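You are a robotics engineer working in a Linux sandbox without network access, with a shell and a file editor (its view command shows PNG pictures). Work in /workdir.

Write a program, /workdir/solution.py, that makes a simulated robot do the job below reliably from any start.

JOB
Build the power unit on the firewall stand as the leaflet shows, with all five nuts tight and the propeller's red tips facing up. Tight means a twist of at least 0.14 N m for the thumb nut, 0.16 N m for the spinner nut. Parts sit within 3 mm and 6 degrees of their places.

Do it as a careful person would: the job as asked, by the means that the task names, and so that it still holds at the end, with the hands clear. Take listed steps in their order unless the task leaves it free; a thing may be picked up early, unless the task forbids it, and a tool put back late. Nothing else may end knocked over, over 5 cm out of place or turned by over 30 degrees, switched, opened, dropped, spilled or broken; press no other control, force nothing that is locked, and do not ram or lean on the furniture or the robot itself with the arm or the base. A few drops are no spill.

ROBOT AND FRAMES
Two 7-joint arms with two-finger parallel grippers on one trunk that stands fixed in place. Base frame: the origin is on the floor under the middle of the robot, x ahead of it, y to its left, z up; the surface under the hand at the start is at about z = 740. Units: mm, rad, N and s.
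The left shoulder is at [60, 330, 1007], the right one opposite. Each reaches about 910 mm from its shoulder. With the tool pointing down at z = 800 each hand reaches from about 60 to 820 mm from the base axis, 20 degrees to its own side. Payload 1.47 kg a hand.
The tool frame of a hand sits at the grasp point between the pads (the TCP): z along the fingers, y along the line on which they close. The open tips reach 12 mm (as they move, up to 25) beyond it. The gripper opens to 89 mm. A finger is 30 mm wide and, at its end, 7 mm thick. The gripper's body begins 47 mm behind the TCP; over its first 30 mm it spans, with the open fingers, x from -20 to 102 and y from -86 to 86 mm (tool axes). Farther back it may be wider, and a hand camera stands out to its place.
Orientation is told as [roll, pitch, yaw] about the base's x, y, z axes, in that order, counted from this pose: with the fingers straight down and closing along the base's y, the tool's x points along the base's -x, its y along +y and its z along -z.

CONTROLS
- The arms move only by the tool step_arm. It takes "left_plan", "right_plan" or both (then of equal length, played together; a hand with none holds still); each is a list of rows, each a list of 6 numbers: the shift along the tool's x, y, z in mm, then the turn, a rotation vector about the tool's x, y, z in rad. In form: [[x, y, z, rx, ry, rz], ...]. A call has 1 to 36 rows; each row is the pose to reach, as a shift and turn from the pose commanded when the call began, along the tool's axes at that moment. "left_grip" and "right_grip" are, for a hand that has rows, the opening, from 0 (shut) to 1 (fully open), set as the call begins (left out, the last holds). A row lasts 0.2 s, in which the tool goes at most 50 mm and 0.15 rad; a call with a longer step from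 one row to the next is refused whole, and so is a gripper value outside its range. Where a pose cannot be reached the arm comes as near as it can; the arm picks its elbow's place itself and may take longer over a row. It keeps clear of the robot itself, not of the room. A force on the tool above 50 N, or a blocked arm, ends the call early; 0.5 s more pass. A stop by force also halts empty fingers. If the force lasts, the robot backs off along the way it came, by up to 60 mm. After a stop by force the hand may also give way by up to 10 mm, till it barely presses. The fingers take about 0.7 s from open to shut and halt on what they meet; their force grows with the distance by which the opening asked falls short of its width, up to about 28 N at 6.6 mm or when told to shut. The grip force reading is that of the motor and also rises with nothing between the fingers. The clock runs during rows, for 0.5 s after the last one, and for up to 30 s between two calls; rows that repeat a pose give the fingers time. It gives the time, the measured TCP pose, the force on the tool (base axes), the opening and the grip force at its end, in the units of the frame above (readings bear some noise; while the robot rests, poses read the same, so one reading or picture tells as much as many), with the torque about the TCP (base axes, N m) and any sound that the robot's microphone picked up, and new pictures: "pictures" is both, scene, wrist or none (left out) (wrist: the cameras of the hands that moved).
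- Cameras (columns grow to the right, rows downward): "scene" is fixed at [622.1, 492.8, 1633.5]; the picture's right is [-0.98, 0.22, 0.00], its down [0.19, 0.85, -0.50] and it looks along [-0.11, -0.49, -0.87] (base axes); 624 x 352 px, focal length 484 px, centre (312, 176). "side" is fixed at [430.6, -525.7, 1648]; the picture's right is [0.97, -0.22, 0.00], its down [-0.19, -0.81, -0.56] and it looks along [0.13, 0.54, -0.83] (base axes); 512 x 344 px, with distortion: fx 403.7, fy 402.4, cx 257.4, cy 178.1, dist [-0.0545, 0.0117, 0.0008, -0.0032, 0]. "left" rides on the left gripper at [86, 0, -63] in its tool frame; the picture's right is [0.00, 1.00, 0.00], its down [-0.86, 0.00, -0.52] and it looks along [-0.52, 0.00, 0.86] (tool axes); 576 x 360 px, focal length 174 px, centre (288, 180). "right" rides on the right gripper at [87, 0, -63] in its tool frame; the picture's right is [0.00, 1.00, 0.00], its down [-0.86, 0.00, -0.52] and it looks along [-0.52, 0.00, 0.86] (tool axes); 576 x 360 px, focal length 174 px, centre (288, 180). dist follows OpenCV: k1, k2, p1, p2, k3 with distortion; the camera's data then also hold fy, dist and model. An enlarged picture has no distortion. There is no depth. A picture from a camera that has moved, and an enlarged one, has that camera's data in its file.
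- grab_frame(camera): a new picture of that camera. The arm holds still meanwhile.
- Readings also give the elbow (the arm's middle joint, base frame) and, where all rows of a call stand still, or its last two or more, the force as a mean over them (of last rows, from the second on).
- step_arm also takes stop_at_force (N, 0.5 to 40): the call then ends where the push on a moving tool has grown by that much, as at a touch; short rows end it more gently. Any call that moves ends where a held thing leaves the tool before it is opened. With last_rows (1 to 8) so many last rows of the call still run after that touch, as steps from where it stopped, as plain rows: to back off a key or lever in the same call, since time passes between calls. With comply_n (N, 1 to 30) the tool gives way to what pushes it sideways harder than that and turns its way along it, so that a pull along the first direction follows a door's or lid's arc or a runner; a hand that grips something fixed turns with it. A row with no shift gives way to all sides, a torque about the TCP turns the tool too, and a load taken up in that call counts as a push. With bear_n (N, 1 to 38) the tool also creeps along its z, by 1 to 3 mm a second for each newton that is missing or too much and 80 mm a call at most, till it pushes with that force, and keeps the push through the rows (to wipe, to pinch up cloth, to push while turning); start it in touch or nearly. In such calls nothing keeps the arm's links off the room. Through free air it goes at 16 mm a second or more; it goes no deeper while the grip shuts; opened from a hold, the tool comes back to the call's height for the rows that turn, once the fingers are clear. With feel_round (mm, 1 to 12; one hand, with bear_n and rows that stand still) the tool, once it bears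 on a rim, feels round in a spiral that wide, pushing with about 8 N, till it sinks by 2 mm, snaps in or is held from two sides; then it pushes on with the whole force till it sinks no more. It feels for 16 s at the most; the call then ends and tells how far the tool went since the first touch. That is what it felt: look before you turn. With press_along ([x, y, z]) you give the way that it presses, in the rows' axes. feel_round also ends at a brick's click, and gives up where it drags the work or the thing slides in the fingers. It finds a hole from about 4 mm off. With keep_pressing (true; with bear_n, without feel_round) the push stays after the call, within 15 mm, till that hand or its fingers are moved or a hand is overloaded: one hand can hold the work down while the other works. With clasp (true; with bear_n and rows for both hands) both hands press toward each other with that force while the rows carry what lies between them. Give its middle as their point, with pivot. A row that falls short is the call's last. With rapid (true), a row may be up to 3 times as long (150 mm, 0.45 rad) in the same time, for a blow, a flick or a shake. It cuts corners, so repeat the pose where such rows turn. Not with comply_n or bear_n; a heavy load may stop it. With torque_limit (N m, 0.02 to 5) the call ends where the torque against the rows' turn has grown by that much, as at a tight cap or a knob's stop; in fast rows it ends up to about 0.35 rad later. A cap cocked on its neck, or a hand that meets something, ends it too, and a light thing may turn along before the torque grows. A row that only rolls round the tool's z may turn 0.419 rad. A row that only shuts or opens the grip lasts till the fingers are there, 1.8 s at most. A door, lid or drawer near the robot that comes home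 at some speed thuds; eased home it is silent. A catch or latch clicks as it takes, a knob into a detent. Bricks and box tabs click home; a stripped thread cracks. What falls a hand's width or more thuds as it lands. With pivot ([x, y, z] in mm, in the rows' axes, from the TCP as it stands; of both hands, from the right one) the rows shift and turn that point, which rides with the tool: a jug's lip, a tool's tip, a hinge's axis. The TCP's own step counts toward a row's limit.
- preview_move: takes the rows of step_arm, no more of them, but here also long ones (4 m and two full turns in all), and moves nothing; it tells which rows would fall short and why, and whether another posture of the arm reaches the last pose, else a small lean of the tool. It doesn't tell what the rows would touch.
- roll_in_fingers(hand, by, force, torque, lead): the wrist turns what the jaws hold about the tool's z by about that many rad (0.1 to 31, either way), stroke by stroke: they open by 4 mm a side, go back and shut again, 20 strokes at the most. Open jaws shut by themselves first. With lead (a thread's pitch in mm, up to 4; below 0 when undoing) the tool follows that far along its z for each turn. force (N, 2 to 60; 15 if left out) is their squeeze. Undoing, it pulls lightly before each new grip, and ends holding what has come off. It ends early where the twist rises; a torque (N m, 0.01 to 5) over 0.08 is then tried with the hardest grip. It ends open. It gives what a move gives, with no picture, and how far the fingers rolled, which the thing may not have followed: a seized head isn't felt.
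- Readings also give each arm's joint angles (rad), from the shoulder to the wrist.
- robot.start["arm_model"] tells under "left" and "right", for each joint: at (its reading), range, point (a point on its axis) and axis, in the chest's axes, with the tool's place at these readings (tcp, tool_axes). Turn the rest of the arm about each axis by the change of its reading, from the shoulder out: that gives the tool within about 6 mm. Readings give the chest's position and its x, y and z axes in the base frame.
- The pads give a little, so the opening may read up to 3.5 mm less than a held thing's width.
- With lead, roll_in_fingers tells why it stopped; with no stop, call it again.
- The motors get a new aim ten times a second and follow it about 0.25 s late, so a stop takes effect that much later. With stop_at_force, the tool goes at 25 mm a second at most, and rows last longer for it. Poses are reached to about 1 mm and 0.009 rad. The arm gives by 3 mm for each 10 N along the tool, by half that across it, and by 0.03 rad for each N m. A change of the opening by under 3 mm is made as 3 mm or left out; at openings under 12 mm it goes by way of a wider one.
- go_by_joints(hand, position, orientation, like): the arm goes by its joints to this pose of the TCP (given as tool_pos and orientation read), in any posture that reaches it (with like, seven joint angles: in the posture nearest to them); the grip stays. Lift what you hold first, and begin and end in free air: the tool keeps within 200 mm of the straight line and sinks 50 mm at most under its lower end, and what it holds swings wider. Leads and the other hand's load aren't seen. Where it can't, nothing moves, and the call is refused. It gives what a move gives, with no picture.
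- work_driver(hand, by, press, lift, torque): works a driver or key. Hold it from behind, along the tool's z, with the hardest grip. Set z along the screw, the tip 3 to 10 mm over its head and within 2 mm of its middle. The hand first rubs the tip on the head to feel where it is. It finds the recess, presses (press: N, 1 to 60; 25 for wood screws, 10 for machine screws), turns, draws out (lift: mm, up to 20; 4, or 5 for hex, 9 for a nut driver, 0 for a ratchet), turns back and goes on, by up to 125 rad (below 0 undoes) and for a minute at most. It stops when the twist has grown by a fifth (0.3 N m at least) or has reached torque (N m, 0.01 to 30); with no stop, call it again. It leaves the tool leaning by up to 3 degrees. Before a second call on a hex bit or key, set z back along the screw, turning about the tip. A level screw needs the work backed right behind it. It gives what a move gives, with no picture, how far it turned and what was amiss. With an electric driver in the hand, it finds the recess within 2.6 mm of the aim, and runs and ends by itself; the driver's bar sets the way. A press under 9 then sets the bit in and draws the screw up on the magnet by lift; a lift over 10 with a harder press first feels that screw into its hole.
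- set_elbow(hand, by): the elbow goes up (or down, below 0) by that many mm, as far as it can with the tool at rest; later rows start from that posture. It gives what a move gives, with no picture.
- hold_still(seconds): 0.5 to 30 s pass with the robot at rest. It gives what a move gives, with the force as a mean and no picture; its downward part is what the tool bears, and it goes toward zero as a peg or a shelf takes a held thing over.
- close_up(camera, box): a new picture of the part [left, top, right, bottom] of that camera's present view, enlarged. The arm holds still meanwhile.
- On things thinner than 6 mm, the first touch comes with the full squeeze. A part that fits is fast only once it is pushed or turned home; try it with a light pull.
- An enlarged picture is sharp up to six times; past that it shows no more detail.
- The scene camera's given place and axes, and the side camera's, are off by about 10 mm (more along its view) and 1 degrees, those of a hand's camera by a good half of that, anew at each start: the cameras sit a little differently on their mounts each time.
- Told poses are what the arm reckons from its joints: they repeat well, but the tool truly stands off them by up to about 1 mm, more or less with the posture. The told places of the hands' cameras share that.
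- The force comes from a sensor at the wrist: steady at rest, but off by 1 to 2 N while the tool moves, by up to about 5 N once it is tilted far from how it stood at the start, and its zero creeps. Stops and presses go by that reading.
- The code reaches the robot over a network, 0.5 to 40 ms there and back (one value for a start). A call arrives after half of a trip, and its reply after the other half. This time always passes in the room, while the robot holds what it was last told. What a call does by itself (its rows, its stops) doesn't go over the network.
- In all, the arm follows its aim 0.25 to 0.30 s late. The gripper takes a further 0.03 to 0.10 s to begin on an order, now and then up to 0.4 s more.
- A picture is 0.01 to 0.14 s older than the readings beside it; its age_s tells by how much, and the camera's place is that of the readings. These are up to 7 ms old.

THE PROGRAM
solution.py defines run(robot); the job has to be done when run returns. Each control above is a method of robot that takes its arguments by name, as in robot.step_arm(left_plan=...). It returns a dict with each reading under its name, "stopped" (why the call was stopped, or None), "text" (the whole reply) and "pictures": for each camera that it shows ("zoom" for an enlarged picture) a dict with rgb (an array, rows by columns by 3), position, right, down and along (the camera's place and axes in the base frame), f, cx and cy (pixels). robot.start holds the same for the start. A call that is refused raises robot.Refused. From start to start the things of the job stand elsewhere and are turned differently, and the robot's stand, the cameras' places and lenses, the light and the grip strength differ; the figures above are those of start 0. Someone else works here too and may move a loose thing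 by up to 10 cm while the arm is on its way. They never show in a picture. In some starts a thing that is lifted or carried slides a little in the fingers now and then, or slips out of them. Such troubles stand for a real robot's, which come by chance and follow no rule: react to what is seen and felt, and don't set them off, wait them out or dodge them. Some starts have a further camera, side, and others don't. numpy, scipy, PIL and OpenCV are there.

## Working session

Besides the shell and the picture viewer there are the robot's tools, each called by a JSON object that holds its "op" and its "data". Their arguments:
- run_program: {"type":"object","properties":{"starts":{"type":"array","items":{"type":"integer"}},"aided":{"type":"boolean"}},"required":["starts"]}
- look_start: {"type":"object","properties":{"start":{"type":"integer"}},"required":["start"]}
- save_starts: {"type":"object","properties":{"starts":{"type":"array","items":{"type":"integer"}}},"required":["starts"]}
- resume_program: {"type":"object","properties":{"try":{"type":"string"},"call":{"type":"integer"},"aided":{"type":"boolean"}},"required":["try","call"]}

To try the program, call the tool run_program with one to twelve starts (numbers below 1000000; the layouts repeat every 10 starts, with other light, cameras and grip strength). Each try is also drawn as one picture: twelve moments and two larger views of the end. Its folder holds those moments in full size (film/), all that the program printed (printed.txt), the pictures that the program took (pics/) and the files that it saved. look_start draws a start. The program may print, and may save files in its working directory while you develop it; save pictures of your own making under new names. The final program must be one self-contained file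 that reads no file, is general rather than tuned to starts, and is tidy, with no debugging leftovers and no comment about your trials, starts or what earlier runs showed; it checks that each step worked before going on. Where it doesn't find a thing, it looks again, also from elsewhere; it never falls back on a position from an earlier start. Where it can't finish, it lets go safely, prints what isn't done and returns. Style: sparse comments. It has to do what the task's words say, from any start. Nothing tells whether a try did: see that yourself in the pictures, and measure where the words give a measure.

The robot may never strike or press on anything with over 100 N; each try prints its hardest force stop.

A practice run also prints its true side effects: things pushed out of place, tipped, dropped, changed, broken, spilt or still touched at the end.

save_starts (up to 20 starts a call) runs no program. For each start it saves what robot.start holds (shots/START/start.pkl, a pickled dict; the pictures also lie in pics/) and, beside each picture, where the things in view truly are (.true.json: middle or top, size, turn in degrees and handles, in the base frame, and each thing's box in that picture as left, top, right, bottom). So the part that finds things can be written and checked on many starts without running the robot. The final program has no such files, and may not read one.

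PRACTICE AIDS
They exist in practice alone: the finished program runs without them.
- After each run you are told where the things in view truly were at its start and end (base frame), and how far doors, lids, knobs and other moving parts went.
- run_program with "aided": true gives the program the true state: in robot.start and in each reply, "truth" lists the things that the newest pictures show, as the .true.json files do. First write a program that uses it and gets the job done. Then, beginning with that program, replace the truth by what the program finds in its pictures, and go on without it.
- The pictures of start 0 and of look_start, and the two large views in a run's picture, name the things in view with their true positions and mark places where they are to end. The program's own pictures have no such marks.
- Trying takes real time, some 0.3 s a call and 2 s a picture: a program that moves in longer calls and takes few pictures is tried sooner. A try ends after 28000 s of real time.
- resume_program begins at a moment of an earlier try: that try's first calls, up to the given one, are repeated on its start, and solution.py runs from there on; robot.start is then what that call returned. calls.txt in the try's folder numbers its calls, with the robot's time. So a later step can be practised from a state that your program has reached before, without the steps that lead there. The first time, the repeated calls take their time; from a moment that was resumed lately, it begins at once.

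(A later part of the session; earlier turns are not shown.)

```bash
cd /workdir; cat runs/007_start0/printed.txt | cut -c1-400
```

```text
travel: poor way -3.4941562235176775 [ 410.4  213.6 1084.6    0.     0. ] [678.87  82.42 953.7    0.55   0.  ]
travel: short time_s: 15.0
left_tool_pos: [620.8, -29.7, 919.1]
left_orientation: [0.0, 0.152, -2.813]
left_force: [-0.4, 0.2, -0.2]
left_ft_torque: [-0.04, -0.06, -0.01]
left_opening: 88.8
left_grip_force: 0.1
left_joint angles: [3.06, -1.255, -1.564, 1.196, -1.429, 1.674, 1.443]
left_elbow: [342.1, 300.9, 1097.8]
left hand out of reach, approached as far as the arm can: row 7 (row 7: joint 1 at its end (1 is at the shoulder); short by 3.0 mm and 0.035 rad)
right_tool_pos: [390.3, -389.4, 1027.4]
right_orientation: [0.004, 0.0, -1.018]
right_force: [0.0, -0.1, 0.0]
right_ft_torque: [0.01, 0.0, 0.0]
right_opening: 88.8
right_grip_force: 0.0
right_joint angles: [0.148, -0.511, -0.265, 2.328, -0.131, 1.309, -2.175]
right_elbow: [-36.1, -357.8, 1287.0]
left joints allow a turn about the tool's z of: [4.363, -1.571]
chest position: [0.1, -0.0, 1007.1]
chest axes: [[1.0, 0.0001, 0.0], [-0.0001, 1.0, 0.0], [0.0, 0.0, 1.0]] [619.01 -49.58 925.42   3.75   0.1 ]
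Traceback (most recent call last):
  File "solution.py", line 794, in run
    try: main(robot)
         ~~~~^^^^^^^
  File "solution.py", line 759, in main
    for h in job.hands[::-1]: job.learn_camera(h)
                              ~~~~~~~~~~~~~~~~^^^
  File "solution.py", line 673, in learn_camera
    self.travel(hand, self.vantage(hand, centre, height, -turn * hand.side, lean), FULL_OPEN, rest=2)
    ~~~~~~~~~~~^^^^^^^^^^^^^^^^^^^^^^^^^^^^^^^^^^^^^^^^^^^^^^^^^^^^^^^^^^^^^^^^^^^^^^^^^^^^^^^^^^^^^^
  File "solution.py", line 640, in travel
    raise Failed("the arm was held up on its way")
<run_path>.Failed: the arm was held up on its way

[10 15s] real 18.955
```

```bash
cd /workdir/dev; ls -la; wc -l *.py; cat p1_core.py p2_hand.py
```

```text
total 76
drwxr-xr-x 2 agent agent 4096 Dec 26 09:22 .
drwxr-xr-x 7 agent agent 4096 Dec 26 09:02 ..
-rw-r--r-- 1 agent agent 2347 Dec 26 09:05 base0.py
-rw-r--r-- 1 agent agent  529 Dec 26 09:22 build.py
-rw-r--r-- 1 agent agent 2147 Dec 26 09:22 dbg.py
-rw-r--r-- 1 agent agent 3168 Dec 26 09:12 fit0.py
-rw-r--r-- 1 agent agent 1157 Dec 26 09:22 off.py
-rw-r--r-- 1 agent agent 8357 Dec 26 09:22 p1_core.py
-rw-r--r-- 1 agent agent 4958 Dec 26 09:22 p2_hand.py
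-rw-r--r-- 1 agent agent 3870 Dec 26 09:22 p3_stand.py
-rw-r--r-- 1 agent agent 3752 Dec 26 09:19 p4_world.py
-rw-r--r-- 1 agent agent 3216 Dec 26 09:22 p5_see.py
-rw-r--r-- 1 agent agent 7304 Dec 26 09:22 p6_job.py
-rw-r--r-- 1 agent agent 4359 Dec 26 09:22 x1.py
   47 base0.py
   16 build.py
   34 dbg.py
   61 fit0.py
   23 off.py
  210 p1_core.py
  101 p2_hand.py
   83 p3_stand.py
   77 p4_world.py
   63 p5_see.py
  148 p6_job.py
   69 x1.py
  932 total
"""Builds the power unit on the firewall stand. Lengths in mm, angles in rad, base frame."""
import itertools

import cv2
import numpy as np
from scipy.spatial.transform import Rotation

TABLE = 740.0
UP = np.array([0.0, 0.0, 1.0])
STRAIGHT_DOWN = np.diag([-1.0, 1.0, -1.0])

# Heights on the stand.
PLATE_Z, LIP_Z, WALL_Z, STUD_Z, MOTOR_Z, NUT_Z = 752.0, 788.0, 796.0, 836.0, 821.0, 825.0
DRIVER_Z, PROP_Z, WASHER_Z, SPINNER_Z, SHAFT_Z = 874.0, 884.0, 896.0, 900.0, 914.0
STUD_CIRCLE = 60.0


class Failed(Exception):
    """A step did not work out."""


# ---------------------------------------------------------------- geometry

def rot(vector):
    return Rotation.from_rotvec(vector).as_matrix()


def rotvec(matrix):
    return Rotation.from_matrix(matrix).as_rotvec()


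def rot_z(angle):
    c, s = np.cos(angle), np.sin(angle)
    return np.array([[c, -s, 0.0], [s, c, 0.0], [0.0, 0.0, 1.0]])


def rot_y(angle):
    c, s = np.cos(angle), np.sin(angle)
    return np.array([[c, 0.0, s], [0.0, 1.0, 0.0], [-s, 0.0, c]])


def tool_axes(yaw, lean):
    """Fingers down, closing line level; a positive lean raises the camera's side."""
    return rot_z(yaw) @ rot_y(lean) @ STRAIGHT_DOWN


def wrap(angle, period=2 * np.pi):
    return (angle + period / 2) % period - period / 2


def heading(angle):
    return np.array([np.cos(angle), np.sin(angle), 0.0])


def bearing(vector):
    return np.arctan2(vector[1], vector[0])


def unit(vector):
    return vector / np.linalg.norm(vector, axis=-1, keepdims=True)


def at_height(point, z):
    return np.array([point[0], point[1], z], float)


def apart(a, b):
    return np.hypot(a[0] - b[0], a[1] - b[1])


# ---------------------------------------------------------------- pictures and edge fitting

class View:
    """A picture and its camera; mount is the camera's shift and turn from where it is told to be."""

    def __init__(self, picture, mount):
        self.rgb = np.asarray(picture["rgb"])
        self.image = cv2.GaussianBlur(self.rgb.astype(np.float32), (0, 0), 0.8)
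        self.size = np.array(self.rgb.shape[1::-1])
        self.f = picture["f"]
        self.centre = np.array([picture["cx"], picture["cy"]]) - 0.5
        self.told_eye = np.array(picture["position"], float)
        axes = np.column_stack([picture[k] for k in ("right", "down", "along")])
        self.told_axes = Rotation.from_matrix(axes).as_matrix()
        self.remount(mount)

    def remount(self, mount):
        self.eye = self.told_eye + self.told_axes @ mount[:3]
        self.axes = self.told_axes @ rot(mount[3:6])

    def project(self, points):
        q = (np.asarray(points, float) - self.eye) @ self.axes
        return self.centre + self.f * q[..., :2] / np.maximum(q[..., 2:], 1.0)

    def on_level(self, pixels, z):
        pixels = (np.asarray(pixels, float) - self.centre) / self.f
        ray = np.concatenate([pixels, np.ones_like(pixels[..., :1])], -1) @ self.axes.T
        return self.eye + ray * (z - self.eye[2]) / ray[..., 2:]

    def scale(self, point):
        return self.f / max((point - self.eye) @ self.axes[:, 2], 1.0)

    def inside(self, pixels, margin=4):
        return np.all((pixels > margin) & (pixels < self.size - 1 - margin), axis=-1)

    def sample(self, pixels):
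        grid = np.asarray(pixels, np.float32)
        flat = grid.reshape(1, -1, 2) if grid.ndim < 3 else grid
        values = cv2.remap(self.image, flat[..., 0], flat[..., 1], cv2.INTER_LINEAR,
                           borderMode=cv2.BORDER_REPLICATE)
        return values.reshape(grid.shape[:-1] + (3,))

    def colours(self, points):
        return self.sample(self.project(points))

    def plan(self, centre, half, step):
        """The level through centre as seen from above: its colours, points and what is in view."""
        ticks = np.arange(-half, half + step / 2, step)
        points = np.stack(np.broadcast_arrays(ticks[:, None], ticks[None, :], 0.0), -1) + centre
        pixels = self.project(points)
        return self.sample(pixels), points, self.inside(pixels, 1)


def arc(centre, radius, count, middle=0.0, half=np.pi):
    """Outline samples as rows of point and tangent; the inside lies left of the tangent."""
    a = middle + half * (2 * (np.arange(count) + 0.5) / count - 1)
    c, s = np.cos(a), np.sin(a)
    return np.column_stack([centre + radius * np.column_stack([c, s, 0 * a]), -s, c, 0 * a])


def line(start, end, count):
    start, end = np.asarray(start, float), np.asarray(end, float)
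    t = (np.arange(count)[:, None] + 0.5) / count
    return np.hstack([start + t * (end - start), np.tile(unit(end - start), (count, 1))])


def flipped(outline):
    return outline * [1, 1, 1, -1, -1, -1]


def placed(outline, origin, axes):
    return np.hstack([outline[:, :3] @ axes.T + origin, outline[:, 3:] @ axes.T])


def outline_pixels(view, outline):
    """Where an outline lies in a picture: pixels, tangents and outward normals."""
    pixels = view.project(outline[:, :3])
    along = view.project(outline[:, :3] + 0.1 * outline[:, 3:]) - pixels
    along /= np.linalg.norm(along, axis=1, keepdims=True) + 1e-9
    return pixels, along, np.column_stack([-along[:, 1], along[:, 0]])


def find_edges(view, outline, reach, contrast=None):
    """The edge next to each sample. contrast: colour weights that grow from outside to inside."""
    pixels, along, normal = outline_pixels(view, outline)
    steps = np.arange(-reach - 1, reach + 1.01, 0.5)
    grid = pixels[:, None] + normal[:, None] * steps[:, None]
    profile = sum(view.sample(grid + k * along[:, None]) for k in (-1.5, 0.0, 1.5)) / 3
    slope = profile[:, :-2] - profile[:, 2:]
    slope = np.linalg.norm(slope, axis=2) if contrast is None else np.maximum(slope @ contrast, 0)
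    middle, steps = slope[:, 1:-1], steps[2:-2]
    peak = (middle >= slope[:, 2:]) & (middle > slope[:, :-2])
    best = np.argmax(peak * np.sqrt(middle) * np.exp(-0.5 * (steps / reach) ** 2), axis=1)
    rows = np.arange(len(pixels))
    a, b, c = (slope[rows, best + k] for k in range(3))
    offset = steps[best] + 0.5 * np.clip(0.5 * (a - c) / (a - 2 * b + c - 1e-9), -1, 1)
    good = peak[rows, best] & (b > 2.5) & view.inside(pixels)
    return pixels + normal * offset[:, None], normal, good * np.minimum(b / 8, 1.0)


def fit_outline(views, model, start, spread, reaches=(6, 4, 2.5, 2), contrast=None):
    """Fits model(parameters, view) to the pictures' edges; spread is how far each parameter may be off.

    Gives the parameters and the share of the samples in view that lie on an edge.
    """
    start, spread = np.array(start, float), np.array(spread, float)
    x = np.zeros(len(start))
    for reach in reaches:
        edges = [find_edges(v, model(start + x * spread, v), reach, contrast) for v in views]
        found, normal, trust = (np.concatenate(part) for part in zip(*edges))

        def misfit(x):
            pixels = [v.project(model(start + x * spread, v)[:, :3]) for v in views]
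            return np.sum((np.concatenate(pixels) - found) * normal, axis=1)

        miss = misfit(x)
        slopes = np.column_stack([(misfit(x + 0.01 * e) - miss) / 0.01 for e in np.eye(len(x))])
        step = np.zeros(len(x))
        for width in reach * np.array([1.0, 0.6, 0.4, 0.25, 0.25, 0.25]):
            weight = trust / (1 + ((miss + slopes @ step) / width) ** 2) ** 2
            weighted = slopes.T * weight
            step = np.linalg.solve(weighted @ slopes + np.eye(len(x)), -weighted @ miss - x)
        x = x + step
    on_edge = (np.abs(misfit(x)) < 0.9) & (trust > 0)
    in_view = sum(v.inside(v.project(model(start + x * spread, v)[:, :3])).sum() for v in views)
    return start + x * spread, on_edge.sum() / max(in_view, 1)


def edge_scores(view, outline, shifts, gap, contrast=None):
    """How well an outline lies on edges at each of the shifts."""
    _, _, normal = outline_pixels(view, outline)
    pixels = view.project(outline[None, :, :3] + shifts[:, None])
    step = view.sample(pixels - gap * normal) - view.sample(pixels + gap * normal)
    step = np.linalg.norm(step, axis=2) if contrast is None else np.maximum(step @ contrast, 0)
    return np.mean(step / (step + 15.0) * view.inside(pixels, 1), axis=1)


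def level_grid(half, step):
    ticks = np.arange(-half, half + step / 2, step)
    return np.array([[x, y, 0.0] for x in ticks for y in ticks])


# ---------------------------------------------------------------- the hands

FULL_OPEN = 89.0


def tip_depth(opening):
    """How far the fingertips stand out beyond the TCP."""
    return np.sqrt(55.0 ** 2 - (opening / 2 - 9.0) ** 2) - 30.0


class Hand:
    def __init__(self, robot, name):
        self.robot, self.name = robot, name
        self.side = 1 if name == "left" else -1
        self.shoulder = robot.start["chest position"] + np.array([60.0, 330.0 * self.side, 0.0])
        self.mount = np.zeros(6)
        self.yaw = 0.0
        self.read(robot.start)
        self.lens = View(robot.start["pictures"][name], self.mount)
        self.lens_place = self.axes.T @ (self.lens.told_eye - self.tcp)
        self.lens_axes = self.axes.T @ self.lens.told_axes

    def read(self, reply):
        self.reply = reply
        self.tcp = np.array(self.reading("tool_pos"), float)
        self.axes = Rotation.from_euler("xyz", self.reading("orientation")).as_matrix() @ STRAIGHT_DOWN
        self.yaw += wrap(bearing(self.axes[:, 1]) - np.pi / 2 - self.yaw)
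        self.lean = np.arctan2(self.axes[2, 0], -self.axes[2, 2])
        self.opening = self.reading("opening")
        self.force = np.array(self.reply.get(self.name + "_mean force", self.reading("force")), float)
        self.stopped = reply["stopped"]

    def reading(self, what):
        return self.reply[f"{self.name}_{what}"]

    def outward(self, point):
        """The yaw at which the camera is on the far side of point and the wrist's roll is centred."""
        return bearing(point - self.shoulder) + self.side * np.pi

    def posture(self, tcp, axes):
        """With the elbow up: the reach to spare (below 0 if the pose is out of reach), wrist and forearm."""
        x, z = axes[:, 0], axes[:, 2]
        flange = tcp - 246.7 * z
        forearm = unit(flange - self.shoulder)
        for _ in range(3):
            offset = unit(forearm - (forearm @ z) * z)
            wrist = flange - 76.0 * offset
            span = wrist - self.shoulder
            length = np.linalg.norm(span)
            bend = np.arccos(np.clip((length ** 2 + 351.2 ** 2 - 297.7 ** 2) / (2 * length * 351.2), -1, 1))
            drop = np.arcsin(-span[2] / length) + bend + 0.22
            forearm = heading(bearing(span)) * np.cos(drop) - UP * np.sin(drop)
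        pitch = np.arccos(forearm @ z) * np.sign(offset @ span)
        roll = np.arccos(np.clip(offset @ x, -1, 1))
        return min(643.0 - length, length - 200.0, 200 * (pitch - 0.25), 200 * (2.75 - roll)), wrist, forearm

    def rows(self, poses):
        return [[float(x) for x in np.r_[self.axes.T @ (p - self.tcp), rotvec(self.axes.T @ r)]]
                for p, r in poses]

    def play(self, poses, opening=None, **options):
        options[self.name + "_plan"] = self.rows(poses)
        if opening is not None:
            options[self.name + "_grip"] = float(np.clip(opening / FULL_OPEN, 0, 1))
        self.read(self.robot.step_arm(**options))

    def move(self, tcp, yaw=None, lean=None, opening=None, pace=42.0, rest=0, **options):
        """Goes along a straight line, with yaw and lean changing evenly."""
        goal = np.r_[tcp, self.yaw if yaw is None else yaw, self.lean if lean is None else lean]
        while True:
            now = np.r_[self.tcp, self.yaw, self.lean]
            way = goal - now
            count = int(np.ceil(max(np.linalg.norm(way[:3]) / pace, np.linalg.norm(way[3:]) / 0.135, 1)))
            stops = [now + way * (i + 1) / count for i in range(min(count, 20))]
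            stops += stops[-1:] * rest * (count <= 20)
            self.play([(s[:3], tool_axes(*s[3:])) for s in stops], opening, **options)
            if count <= 20 or self.stopped or np.linalg.norm(self.tcp - stops[-1][:3]) > 15:
                return

    def shift(self, by, opening=None, pace=42.0, rest=0, **options):
        count = int(np.ceil(max(np.linalg.norm(by) / pace, 1)))
        poses = [(self.tcp + np.asarray(by) * (i + 1) / count, self.axes) for i in range(count)]
        self.play(poses + poses[-1:] * rest, opening, **options)

    def grip(self, opening):
        self.play([(self.tcp, self.axes)], opening)

    def look(self, point=None, width=None):
        """A picture from the hand's camera, enlarged so that its height spans width around point."""
        if point is None:
            return View(self.robot.grab_frame(camera=self.name)["pictures"][self.name], self.mount)
        lens = self.lens
        lens.told_eye = self.tcp + self.axes @ self.lens_place
        lens.told_axes = self.axes @ self.lens_axes
        lens.remount(self.mount)
        half = lens.size / 2 / np.clip(lens.size[1] / (width * lens.scale(point)), 1.02, 6.0)
        middle = np.clip(lens.project(point), half, lens.size - half)
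        box = [float(x) for x in np.r_[middle - half, middle + half]]
        return View(self.robot.close_up(camera=self.name, box=box)["pictures"]["zoom"], self.mount)
```

```bash
cd /workdir/dev; cat p3_stand.py p4_world.py p5_see.py p6_job.py
```

```text
# ---------------------------------------------------------------- seeing the stand

BRIGHTER = np.array([0.7, 0.7, 0.1])


def tint(colours):
    """Log ratios red to green and blue to green."""
    logs = np.log(colours + 6.0)
    return logs[..., 0] - logs[..., 1], logs[..., 2] - logs[..., 1]


def disc(radius, half):
    ticks = np.arange(-half, half + 1)
    return np.clip(radius + 0.5 - np.hypot(ticks[:, None], ticks), 0, 1).astype(np.float32)


def spread_over(image, kernel):
    return cv2.filter2D(image.astype(np.float32), -1, kernel / kernel.sum(), borderType=cv2.BORDER_CONSTANT)


def stand_outline(pose, view, bare=True):
    """The firewall's two rims and, while it is bare, its brackets. pose: x, y, lift, yaw."""
    axes = rot_z(pose[3])
    eye = (view.eye - pose[:3]) @ axes
    lip = arc(LIP_Z * UP, 81.0, 120)
    lip[:, 2] -= 6.0 * (lip[:, :2] @ eye[:2] > 81.0 ** 2)
    parts = [lip, arc(WALL_Z * UP, 72.0, 90)]
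    corners = np.array([[17.5, 12], [17.5, 31.5], [-17.5, 31.5], [-17.5, 12], [-14.5, 12],
                        [-14.5, 28.5], [14.5, 28.5], [14.5, 12], [17.5, 12]])
    for sign in (1, -1) * bare:
        for a, b in zip(sign * corners[:-1], sign * corners[1:]):
            facing = (b[1] - a[1]) * (eye[0] - a[0]) > (b[0] - a[0]) * (eye[1] - a[1])
            z = WALL_Z + (0.0 if facing else 5.0)
            parts.append(flipped(line([*a, z], [*b, z], int(apart(a, b) / 2))))
    return placed(np.vstack(parts), pose[:3], axes)


def spot_stand(view, near, within):
    """The pose of the bare stand, from the pale disc and its dark brackets, or None."""
    colours, points, seen = view.plan(at_height(near, LIP_Z + 3), within + 100, 2.0)
    red, blue = tint(colours)
    pale = seen & (red > 0.03) & (blue < -0.17) & (blue > -0.75) & (red < -0.75 * blue)
    score = spread_over(pale, disc(40, 48)) - 0.6 * spread_over(pale, disc(48, 48) - disc(42, 48))
    if score.max() < 0.5:
        return None
    centre = points[np.unravel_index(np.argmax(score), score.shape)]
    best = None
    for yaw in np.radians(np.arange(-90, 90, 3)):
        body = np.vstack([line([x * 16, y * 13, 0], [x * 16, y * 30, 0], 5) for x in (1, -1) for y in (1, -1)]
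                         + [line([-16, y * 30, 0], [16, y * 30, 0], 9) for y in (1, -1)])[:, :3] @ rot_z(yaw).T
        shifts = level_grid(9, 1.5)
        shade = view.colours(at_height(centre, WALL_Z + 3) + shifts[:, None] + body).mean(axis=(1, 2))
        if best is None or shade.min() < best[0]:
            best = shade.min(), np.r_[centre[:2] + shifts[np.argmin(shade), :2], 0.0, yaw]
    reach = 2.0 * view.scale(centre)
    pose, share = fit_outline([view], stand_outline, best[1], [5, 5, 8, 0.05],
                              (max(reach, 3), 3, 2.5, 2, 2), BRIGHTER)
    return pose if share > 0.45 else None


def calibrate(views, poses):
    """The camera's mount and the stand's pose that explain several pictures at once."""
    outlines = [stand_outline(pose, view) for view, pose in zip(views, poses)]
    pixels = [view.project(outline[::9, :3]) for view, outline in zip(views, outlines)]
    spread = np.array([6, 6, 6, 0.012, 0.012, 0.012, 30, 30, 0.2, 0.1])

    def model(x, view):
        view.remount(x[:6])
        return stand_outline(x[6:], view)

    def misfit(x):
        return np.concatenate([(v.project(model(x, v)[::9, :3]) - p).ravel() for v, p in zip(views, pixels)])

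    x = np.r_[np.zeros(6), np.median(poses, axis=0) * [1, 1, 0, 1]]
    for _ in range(3):
        miss = misfit(x)
        slopes = np.column_stack([(misfit(x + 0.01 * spread * e) - miss) / 0.01 for e in np.eye(10)])
        x = x - spread * np.linalg.solve(slopes.T @ slopes + 25 * np.eye(10), slopes.T @ miss)
    x[8] = 0.0
    x, share = fit_outline(views, model, x, spread * np.r_[np.ones(8), 0.01, 1], (4, 3, 2, 2), BRIGHTER)
    return x[:6], x[6:], share


# ---------------------------------------------------------------- keeping clear

class Solid:
    """An upright cylinder (one size) or box (two half sizes) from z = low to high."""

    def __init__(self, centre, size, low, high, yaw=0.0):
        self.centre, self.size, self.yaw = np.array(centre[:2], float), np.atleast_1d(size), yaw
        self.low, self.high = low, high
        self.radius = np.linalg.norm(self.size)

    def distance(self, points):
        flat = points[:, :2] - self.centre
        if len(self.size) == 1:
            side = np.hypot(flat[:, 0], flat[:, 1]) - self.radius
        else:
            over = np.abs(flat @ rot_z(self.yaw)[:2, :2]) - self.size
            side = np.hypot(*np.maximum(over, 0).T) + np.minimum(over.max(axis=1), 0)
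        level = np.maximum(self.low - points[:, 2], points[:, 2] - self.high)
        return np.hypot(np.maximum(side, 0), np.maximum(level, 0)) + np.minimum(np.maximum(side, level), 0)


def shell(start, end, near, far, step):
    """Points on a tapering bar from start to end; near and far are its half sizes at the two ends."""
    start, end = np.array(start, float), np.array(end, float)
    way = unit(end - start)
    first = unit(np.cross([0, 1, 0], way)) if abs(way[0]) > 0.1 else np.array([1.0, 0, 0])
    second = np.cross(way, first)
    count = int(np.linalg.norm(end - start) / step) + 2
    points = []
    for i, t in enumerate(np.linspace(0, 1, count)):
        a, b = (1 - t) * np.array(near) + t * np.array(far)
        u, v = np.meshgrid(np.linspace(-a, a, int(2 * a / step) + 2), np.linspace(-b, b, int(2 * b / step) + 2))
        keep = (np.abs(u) == a) | (np.abs(v) == b) | (i in (0, count - 1))
        points.append(start + t * (end - start) + u[keep, None] * first + v[keep, None] * second)
    return np.vstack(points)


HAND_BODY = np.vstack([
    shell([0, 0, -47], [0, 0, -85], (21, 50), (27, 50), 7),
    shell([0, 0, -85], [0, 0, -185], (27, 50), (37, 42), 16),
    shell([0, 0, -185], [0, 0, -290], (42, 42), (48, 48), 24),
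    shell([-44, 0, -78], [-44, 0, -120], (12, 17), (12, 17), 12),
    shell([86, 0, -60], [99, 0, -86], (20, 20), (20, 20), 10),
    shell([86, 0, -84], [37, 0, -125], (7, 7), (7, 7), 14)])
FINGER_SHAPES = {}


def hand_shape(opening):
    """Points on the hand in its tool frame."""
    opening = 2 * int(round(opening / 2))
    if opening not in FINGER_SHAPES:
        y, tip = opening / 2, tip_depth(opening)
        elbow = [0, 44 + 0.38 * opening, -40 - 0.0033 * opening ** 2]
        finger = np.vstack([
            shell([0, y + 3.7, tip], [0, y + 3.7, tip - 40], (15.3, 3.7), (15.3, 3.7), 4),
            shell([0, y + 10.5, tip - 7], [0, y + 10.5, tip - 48], (12, 3.5), (14, 3.5), 5),
            shell([0, y + 7, tip - 48], [0, 20, -50], (14, 7), (14, 7), 7),
            shell([0, y + 9, tip - 46], elbow, (7, 7), (7, 8), 5),
            shell(elbow, [0, 40, -85], (7, 8), (7, 8), 6)])
        FINGER_SHAPES[opening] = np.vstack([finger, finger * [1, -1, 1], HAND_BODY])
    return FINGER_SHAPES[opening]


def clearance(points, solids, easel):
    """The least distance of points from the solids and the easel, up to 30 mm."""
    local = (points - easel[:3]) @ rot_z(easel[3])
    board = np.maximum((136 - local[:, 0]) * 0.915 + np.maximum(local[:, 2] - 815, 0) * 0.4,
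                       np.abs(local[:, 1]) - 222)
    least = min(30.0, board.min())
    low, high = points.min(axis=0), points.max(axis=0)
    for solid in solids:
        margin = solid.radius + least
        if solid.high + least > low[2] and np.all((solid.centre > low[:2] - margin) & (solid.centre < high[:2] + margin)):
            least = min(least, solid.distance(points[points[:, 2] < solid.high + least]).min())
    return least


# ---------------------------------------------------------------- the parts

SIZES = {  # radius, radius of the hole, height
    "controller": (13.5, 0.0, 15.0), "standoff": (7.0, 3.0, 25.0), "motor": (25.0, 0.0, 93.0),
    "nut": (10.0, 2.5, 12.0), "cowl": (77.0, 54.0, 88.0), "driver": (14.0, 4.25, 10.0),
    "propeller": (12.0, 4.25, 12.0), "washer": (13.0, 4.25, 4.0), "spinner": (13.5, 4.0, 37.0),
    "board": (45.0, 0.0, 8.0)}


class Part:
    """foot: the middle of its underside, or of a lying part the point under its middle."""

    def __init__(self, kind, foot, yaw=0.0, lying=False):
        self.kind, self.foot, self.yaw, self.lying = kind, np.array(foot, float), yaw, lying
        self.radius, self.hole, self.height = SIZES[kind]

    def solids(self):
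        at, z, yaw = self.foot, self.foot[2], self.yaw
        if self.lying:
            return [Solid(at, (self.height / 2, self.radius), z, z + 2 * self.radius, yaw)]
        if self.kind == "controller":
            return [Solid(at, (27.5, 13.5), z, z + 15, yaw)]
        if self.kind == "motor":
            return [Solid(at, r, z, z + h) for r, h in ((25, 43), (19, 48), (12.5, 53), (4, 93))] + [
                Solid(at, (69, 9), z, z + 4, yaw + a) for a in (0, np.pi / 2)]
        if self.kind == "cowl":
            return [Solid(at, r, z, z + h) for r, h in ((78, 64), (73, 75), (66, 82), (60, 88))]
        if self.kind == "propeller":
            return [Solid(at, 12, z, z + 12), Solid(at, (25, 8.5), z, z + 12, yaw)] + [
                Solid(at + way * 82 * heading(yaw), (58, 13), z - 2, z + 14, yaw) for way in (1, -1)]
        if self.kind == "board":
            axes = rot_z(yaw)
            return [Solid(at, (45, 118), z, z + 8, yaw), Solid(at + axes @ [-24, -96, 0], (17, 7), z, z + 16, yaw)] + [
                Solid(at + axes @ [24, y, 0], 2.5, z, z + 18) for y in (-46, 2, 50, 98)]
        return [Solid(at, self.radius, z, z + self.height)]


def face_outline(part, foot, axes):
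    """The top face of a round part: its rim and its hole."""
    top = part.height * UP
    rim = part.radius - 0.3 * (part.kind in ("nut", "driver"))
    return placed(np.vstack([arc(top, rim, 60), flipped(arc(top, part.hole, 36))]), foot, axes)


def fit_face(view, part, foot, within, loose=0.3, hinge=None):
    """Fits a round part near foot. loose: how far its height may be off; hinge: an axis it may tilt about."""
    scale = view.scale(foot)
    step = max(within / 14, 1.0 / scale)
    shifts = level_grid(within, step)
    scores = edge_scores(view, face_outline(part, foot, np.eye(3)), shifts, max(1.5, step * scale))
    top = foot + shifts[np.argmax(scores)] + part.height * UP

    def model(x, _):
        axes = rot(x[4] * hinge) if hinge is not None else np.eye(3)
        outline = face_outline(part, x[:3] - axes @ UP * part.height, axes)
        return outline + x[3] * np.column_stack([np.cross(outline[:, 3:], UP), 0 * outline[:, 3:]])

    x, share = fit_outline([view], model, np.r_[top, 0, 0], [3, 3, loose, 0.08, 0.02],
                           (max(4, 1.5 * step * scale), 4, 3, 2.5))
    note("face", view, kind=part.kind, x=x, share=share, pts=model(x, view))  #DBG
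    return x[:3], x[4], share


# ---------------------------------------------------------------- planning

DOME = np.array([np.cos(e) * heading(a) - np.sin(e) * UP for e in (0, 0.6, 1.2) for a in np.arange(10) * 0.628])


class Grip:
    """A way to hold a part. rise: height of the lowest point of the fingers over the part's foot."""

    def __init__(self, hand, lean, width, rise, spare=14.0, aside=0.0, reach_in=None):
        self.hand, self.lean, self.width, self.opening = hand, lean, width, min(width + spare, FULL_OPEN)
        along = -np.clip(40 * lean, -10, 10) if reach_in is None else reach_in
        low = 15 * abs(np.sin(lean)) + along * np.sin(lean)
        axes = tool_axes(0, lean)
        self.foot = np.array([along, aside, tip_depth(width)]) - axes.T @ UP * (rise + low)

    def pose(self, foot, yaw):
        return np.r_[foot - tool_axes(yaw, self.lean) @ self.foot, yaw, self.lean]


class Job:
    def __init__(self, robot):
        self.robot = robot
        self.hands = [Hand(robot, "right"), Hand(robot, "left")]
        self.stand = None
        self.parts = []
        self.built = []

    # ------------------------------------------------------------ room

    def on_stand(self, x, y, z):
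        return at_height(self.stand[:3] + rot_z(self.stand[3]) @ [x, y, 0], z)

    def stud(self, index, z):
        return self.on_stand(*STUD_CIRCLE * heading(np.pi / 4 + index * np.pi / 2)[:2], z)

    def solids(self, but=()):
        centre = self.stand[:2]
        fixed = [Solid(centre, (3000, 3000), 0, TABLE), Solid(centre, (85, 85), 0, PLATE_Z, self.stand[3]),
                 Solid(centre, 81, LIP_Z - 6, LIP_Z), Solid(centre, 72, 0, WALL_Z)]
        fixed += [Solid(self.stud(i, 0), 2.5, 0, STUD_Z) for i in range(4) if i not in but]
        fixed += [Solid(self.on_stand(0, y, 0), (17.5, 9.75), 0, WALL_Z + 5, self.stand[3]) for y in (21.75, -21.75)]
        return fixed + [s for part in self.parts + self.built if part not in but for s in part.solids()]

    def margin(self, hand, pose, opening, solids, load=None):
        """Reach to spare and clearance of a pose; load: points of the held part in the tool frame."""
        axes = tool_axes(*pose[3:])
        slack, wrist, forearm = hand.posture(pose[:3], axes)
        if slack < 0:
            return slack, 0.0
        shape = hand_shape(opening) if load is None else np.vstack([hand_shape(opening), load])
        arm = np.vstack([wrist - back * forearm + 65 * DOME for back in (0, 70, 140, 210)])
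        return slack, min(clearance(shape @ axes.T + pose[:3], solids, self.stand), clearance(arm, solids, self.stand))

    def here(self, hand):
        return np.r_[hand.tcp, hand.yaw, hand.lean]

    def travel(self, hand, goal, opening=None, load=None, rest=0):
        """Takes the hand to a pose by the first way that is clear."""
        start, solids = self.here(hand), self.solids()
        width = hand.opening if opening is None else max(opening, hand.opening)
        ends = [self.margin(hand, pose, width, solids, load)[1] for pose in (start, goal)]

        def raised(pose, z, back):
            lifted = np.r_[pose[:2], max(pose[2], z), pose[3:]]
            return lifted + np.r_[back * heading(bearing(hand.shoulder - pose[:3])), 0, 0]

        def worst(way):
            least = 30.0
            for a, b in zip(way, way[1:]):
                count = int(max(np.linalg.norm((b - a)[:3]) / 20, np.linalg.norm((b - a)[3:]) / 0.15)) + 1
                for t in (np.arange(count) + 1) / count:
                    pose = a + t * (b - a)
                    slack, clear = self.margin(hand, pose, width, solids, load)
                    near = min(c + 0.15 * np.linalg.norm((pose - e) * [1, 1, 1, 100, 100])
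                               for c, e in zip(ends, (start, goal)))
                    least = min(least, clear - min(near - 2, 18), slack + 3)
                    if least < -10:
                        return least
            return least

        ways = [[start, goal]]
        for z, back in itertools.product((860, 920, 980, 1040), (0, 60, 140)):
            first, last = raised(start, z, back), raised(goal, z, back)
            ways.append([start, first, last, goal])
            if back:
                middle = raised((start + goal) / 2, z, back + 60)
                ways.append([start, first, np.r_[middle[:3], start[3], 0], np.r_[middle[:3], goal[3], 0], last, goal])
        ways.sort(key=lambda way: np.linalg.norm(np.diff(way, axis=0) * [1, 1, 1, 200, 200], axis=1).sum())
        scored = []
        for way in ways:
            scored.append((worst(way), len(scored)))
            if scored[-1][0] >= 0:
                break
        score, index = max(scored)
        if score < 0: print("travel: poor way", score, start, goal)  #DBG
        if score < -10:
            raise Failed("no clear way for the arm")
        way = ways[index]
        for before, pose in zip(way, way[1:]):
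            if pose is goal or np.abs(pose - before).max() > 0.01:
                hand.move(pose[:3], *pose[3:], opening=opening, rest=rest * (pose is goal))
                if hand.stopped or np.linalg.norm(hand.tcp - pose[:3]) > 8:
                    print("travel: short", hand.reply["text"], pose)  #DBG
                    raise Failed("the arm was held up on its way")

    def park(self, hand):
        place = hand.shoulder + [330, 60 * hand.side, 20]
        if np.linalg.norm(hand.tcp - place) > 10:
            yaw = np.clip(hand.yaw, hand.outward(place) - 2.3, hand.outward(place) + 2.3)
            self.travel(hand, np.r_[place, yaw, 0])

    def use(self, hand):
        self.park(self.hands[hand is self.hands[0]])

    # ------------------------------------------------------------ looking

    def vantage(self, hand, point, height, turn=0.0, lean=0.3):
        """A pose whose camera looks down on point, or comes as near to that as the arm can."""
        solids = self.solids()
        inward = heading(bearing(hand.shoulder - point))
        for back in range(0, 320, 15):
            eye = point + height * UP + back * inward
            yaw = hand.outward(eye) + turn
            for tilt in (lean, lean / 2, 0):
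                pose = np.r_[eye - tool_axes(yaw, tilt) @ hand.lens_place, yaw, tilt]
                slack, clear = self.margin(hand, pose, FULL_OPEN, solids)
                if slack > 10 and clear > 20:
                    return pose
        raise Failed("no place to look from")

    def learn_camera(self, hand):
        self.use(hand)
        views, poses = [], []
        for turn, lean, height in ((2.1, 0.0, 220), (1.1, 0.1, 200), (0.0, 0.1, 290), (0.0, 0.6, 190),
                                   (-1.1, 0.1, 200), (-2.1, 0.0, 220)):
            centre = self.on_stand(0, 0, WALL_Z)
            self.travel(hand, self.vantage(hand, centre, height, -turn * hand.side, lean), FULL_OPEN, rest=2)
            view = hand.look(centre, 200)
            pose = spot_stand(view, centre, 40)
            note("calib", view, pose=pose)  #DBG
            if pose is not None:
                views.append(view)
                poses.append(pose)
        hand.mount, self.stand, share = calibrate(views, poses)
        hand.stand = self.stand
        print("calib", hand.name, len(views), hand.mount[:3], np.degrees(hand.mount[3:]), self.stand, share)  #DBG
```

```bash
cd /workdir/dev; cat dbg.py x1.py off.py build.py; cat ../mont.py
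```

```text
import pickle as _pk, time as _tm, traceback as _tb
np.set_printoptions(precision=2, suppress=True, linewidth=170)
NOTES = []
_T0 = _tm.time()
class Spy:
    def __init__(s, robot):
        s.r = robot; s.start = robot.start; s.Refused = robot.Refused; s.n = 0; s.t = robot.start.get('time_s', 0); s.truth = None; s.calls = []
        global SPY; SPY = s
    def __getattr__(s, name):
        def call(**k):
            r = getattr(s.r, name)(**k); s.n += 1; s.t = r.get('time_s', s.t)
            if r.get('truth'): s.truth = r['truth']
            s.calls.append((name, {a: (b if not a.endswith('plan') else (len(b), np.round(b[-1], 3))) for a, b in k.items()}, {a: b for a, b in r.items() if a not in ('pictures', 'truth')}))
            return r
        return call
def note(tag, view, **k):
    NOTES.append(dict(tag=tag, n=SPY.n, png=cv2.imencode('.png', view.rgb)[1], f=view.f, cx=view.centre[0] + .5, cy=view.centre[1] + .5, position=view.told_eye,
                      right=view.told_axes[:, 0], down=view.told_axes[:, 1], along=view.told_axes[:, 2],
                      mount=np.r_[view.told_axes.T @ (view.eye - view.told_eye), rotvec(view.told_axes.T @ view.axes)], **k))
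def say(*a):
    print(f'[{SPY.n} {SPY.t:.0f}s]', *[np.round(x, 3) if isinstance(x, float) else x for x in a])
def flush():
    _pk.dump(NOTES, open('notes.pkl', 'wb')); _pk.dump(SPY.calls, open('calls.pkl', 'wb')); say('real', _tm.time() - _T0)
def true_parts(things):
    K = {'speed controller': 'controller', 'standoff': 'standoff', 'outrunner motor': 'motor', 'round cowl': 'cowl', 'propeller driver': 'driver', 'wooden propeller': 'propeller',
         'propeller washer': 'washer', 'thumb nut': 'nut', 'spinner nut': 'spinner', 'peg board': 'board'}
    out = []
    for t in things:
        k = K.get(t['name'])
        if k is None or any(p.kind == k and apart(p.foot, t['centre']) < 3 for p in out): continue
        lying = t['tilt'] > 45
        yaw = np.radians(t['yaw'] + {'motor': 45, 'propeller': 90, 'board': 90}.get(k, 0))
        out.append(Part(k, at_height(t['centre'], 740. if lying else t['foot_top_z'][0]), yaw, lying))
    return out
def best_yaw(job, grip, foot, solids, lifts, yaws=None, opening=None):
    hand = grip.hand; out = []
    for yaw in (hand.outward(foot) + np.radians(np.arange(-150, 151, 10)) if yaws is None else yaws):
        if abs(yaw - hand.outward(foot)) > 2.7: continue
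        m = np.min([job.margin(hand, grip.pose(foot + up * UP, yaw), opening or grip.opening, solids[1:] if up == 0 else solids) for up in lifts], axis=0)
        if m[0] > 5 and m[1] > 1: out.append((min(m[0], 40) / 8 + min(m[1], 10) - 2 * abs(yaw - hand.outward(foot)), yaw))
    return max(out) if out else (-99, None)

def plan(job, part, target, width, rise, but=(), leans=(0, .2, .35, .5, .7), above=60):
    out = []
    for hand in job.hands:
        for lean in leans:
            g = Grip(hand, lean, width, rise)
            a = best_yaw(job, g, part.foot, job.solids([part]), (0, 20, 50))
            b = best_yaw(job, g, target, job.solids([part, *but]), (0, 20, above))
            out.append((a[0] + b[0] - 6 * lean, len(out), g, a[1], b[1]))
    return max(out)[2:]

def pick(job, part, g, yaw):
    hand = g.hand; job.use(hand)
    job.travel(hand, g.pose(part.foot + 45 * UP, yaw), g.opening, rest=2)
    if part.hole and part.kind not in ('spinner', 'cowl'):
        top, _, share = fit_face(hand.look(part.foot + part.height * UP, 50), part, part.foot, 6)
        say('seen', part.kind, top - part.height * UP - part.foot, share)
        part.foot = at_height(top, part.foot[2])
    p = g.pose(part.foot + 12 * UP, yaw); hand.move(p[:3], *p[3:])
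    p = g.pose(part.foot, yaw); hand.move(p[:3], *p[3:], stop_at_force=8)
    say('down', hand.tcp - p[:3], hand.stopped, hand.force)
    hand.grip(0); say('shut', hand.opening, hand.reading('grip_force'), hand.force, hand.tcp - p[:3])
    g.foot = hand.axes.T @ (part.foot - hand.tcp); g.foot[1] = 0
    job.parts.remove(part)
    hand.shift(50 * UP); say('up', hand.opening, hand.force, hand.stopped)

def main(robot):
    job = Job(robot)
    job.parts = true_parts(robot.start['truth']['things'] if isinstance(robot.start['truth'], dict) else robot.start['truth'])
    ps = [spot_stand(View(robot.start['pictures'][c], np.zeros(6)), [680, -50], 250) for c in ('right', 'scene')]
    job.stand = [p for p in ps if p is not None][0] * [1, 1, 0, 0]
    for h in job.hands[::-1]: job.learn_camera(h)
    errs = [(0, 0), (0.6, 0), (0, 1.2), (1.3, 1.3)]
    for i in range(4):
        target = job.stud(i, WALL_Z)
        part = min((p for p in job.parts if p.kind == 'standoff'), key=lambda p: apart(p.foot, target) + 3 * max(0, p.foot[0] - 750))
        g, y0, y1 = plan(job, part, target, 14, 11, [i]); hand = g.hand
        say('plan', hand.name, g.lean, y0, y1)
        if y0 is None or y1 is None: continue
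        pick(job, part, g, y0)
        load = (np.vstack([arc(z * UP, 7, 8)[:, :3] for z in (0, 25)])) @ hand.axes + g.foot
        job.travel(hand, g.pose(job.stud(i, STUD_Z + 14), y1), load=load, rest=2)
        foot = hand.tcp + hand.axes @ g.foot
        top, tilt, share = fit_face(hand.look(foot + 25 * UP, 30), part, foot, 4, 1.5, hand.axes[:, 1])
        say('held', hand.axes.T @ (top - 25 * UP - foot), np.degrees(tilt), share)
        v = hand.look(job.on_stand(0, 0, WALL_Z), 190)
        st, share = fit_outline([v], stand_outline, hand.stand, [2, 2, 1, .003], (4, 3, 2, 2), BRIGHTER)
        note('stand', v, pts=stand_outline(st, v)); say('stand', st - hand.stand, share)
        job.stand = st
        err = rot_z(y1) @ [*errs[i], 0]
        hand.shift(job.stud(i, STUD_Z + 3 + st[2]) - (top - 25 * UP) + err, rest=1)
        note('hover', hand.look(job.stud(i, STUD_Z), 50))
        p0 = hand.tcp.copy(); f0 = hand.force
        for k in range(4):
            hand.shift(-2 * UP, stop_at_force=8); say('  in', hand.tcp - p0, hand.force - f0, hand.stopped)
            if hand.stopped: break
        if hand.stopped:
            hand.play([(hand.tcp, hand.axes)] * 3, bear_n=8, feel_round=3, press_along=list(hand.axes.T @ -UP)); say('  feel', hand.tcp - p0, hand.force - f0, hand.stopped, hand.reply['text'].split('\n')[-5:])
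        hand.shift((p0[2] - 45 - hand.tcp[2]) * UP, stop_at_force=8); say('  in', hand.tcp - p0, hand.force - f0, hand.stopped)
        hand.grip(g.opening); hand.shift(50 * UP)
        part.foot = job.stud(i, WALL_Z); job.built.append(part)
    for h in job.hands: job.park(h)
import sys,pickle,glob,json,os; sys.path[:0]=['/workdir','/workdir/dev']
from mont import mont
for f in sorted(glob.glob('/workdir/dev/p[0-9]_*.py')): exec(compile(open(f).read(),f,'exec'))
np.set_printoptions(precision=2,suppress=True,linewidth=170)
def load(p): return {d['tag']:d for d in pickle.load(open(p,'rb'))}
def draw(v,P,k=1,col=(0,0,255),im=None,r=12):
    if im is None: im=cv2.resize(v.rgb[...,::-1],None,fx=k,fy=k,interpolation=2)
    for u in v.project(np.asarray(P)[...,:3].reshape(-1,3)):
        if np.all(abs(u)<2000): cv2.circle(im,tuple(np.round(((u+.5)*k-.5)*16).astype(int)),r,col,-1,cv2.LINE_AA,4)
    return im
def truth(s):
    th={}
    for f in glob.glob(f'/workdir/shots/{s%10}/pics/*.true.json'):
        for t in json.load(open(f))['things']: th[(t['name'],tuple(t['centre']))]=t
    return list(th.values())
def note(*a,**k): pass
def say(*a): print(*a)
def notes(run):
    N=pickle.load(open(f'/workdir/runs/{run}/notes.pkl','rb'))
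    for d in N: d['rgb']=cv2.imdecode(d['png'],1); d['v']=View(d,d['mount'])
    return N
def lab(im,t):
    im=np.ascontiguousarray(im); cv2.putText(im,t,(3,14),0,.5,(0,255,255)); return im
import sys,glob,re
src=''.join(open(f).read() for f in sorted(glob.glob('/workdir/dev/p[0-9]_*.py')))
if sys.argv[1]=='final':
    src='\n'.join(l for l in src.split('\n') if '#DBG' not in l)
else:
    src+='\n\n'+open('/workdir/dev/dbg.py').read()+'\n\n'+open(sys.argv[1]).read()
    src+='''

def run(robot):
    robot = Spy(robot)
    try: main(robot)
    except Exception: print(_tb.format_exc())
    flush()
'''
compile(src,'solution','exec')
open('/workdir/solution.py','w').write(src); print(len(src.split('\n')),'lines')
import sys,cv2,numpy as np
def mont(files,out,cols=2,scale=1.0):
    ims=[cv2.imread(f) if isinstance(f,str) else f for f in files]
    ims=[cv2.resize(i,None,fx=scale,fy=scale,interpolation=cv2.INTER_CUBIC if scale>1 else cv2.INTER_AREA) for i in ims]
    h=max(i.shape[0] for i in ims); w=max(i.shape[1] for i in ims)
    rows=(len(ims)+cols-1)//cols
    M=np.zeros((rows*h,cols*w,3),np.uint8)
    for k,i in enumerate(ims):
        r,c=divmod(k,cols); M[r*h:r*h+i.shape[0],c*w:c*w+i.shape[1]]=i
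        if isinstance(files[k],str): cv2.putText(M,files[k].split('/')[-1][:-4],(c*w+3,r*h+14),0,0.45,(0,255,255),1)
    cv2.imwrite(out,M)
if __name__=='__main__':
    mont(sys.argv[4:],sys.argv[1],int(sys.argv[2]),float(sys.argv[3]))
```

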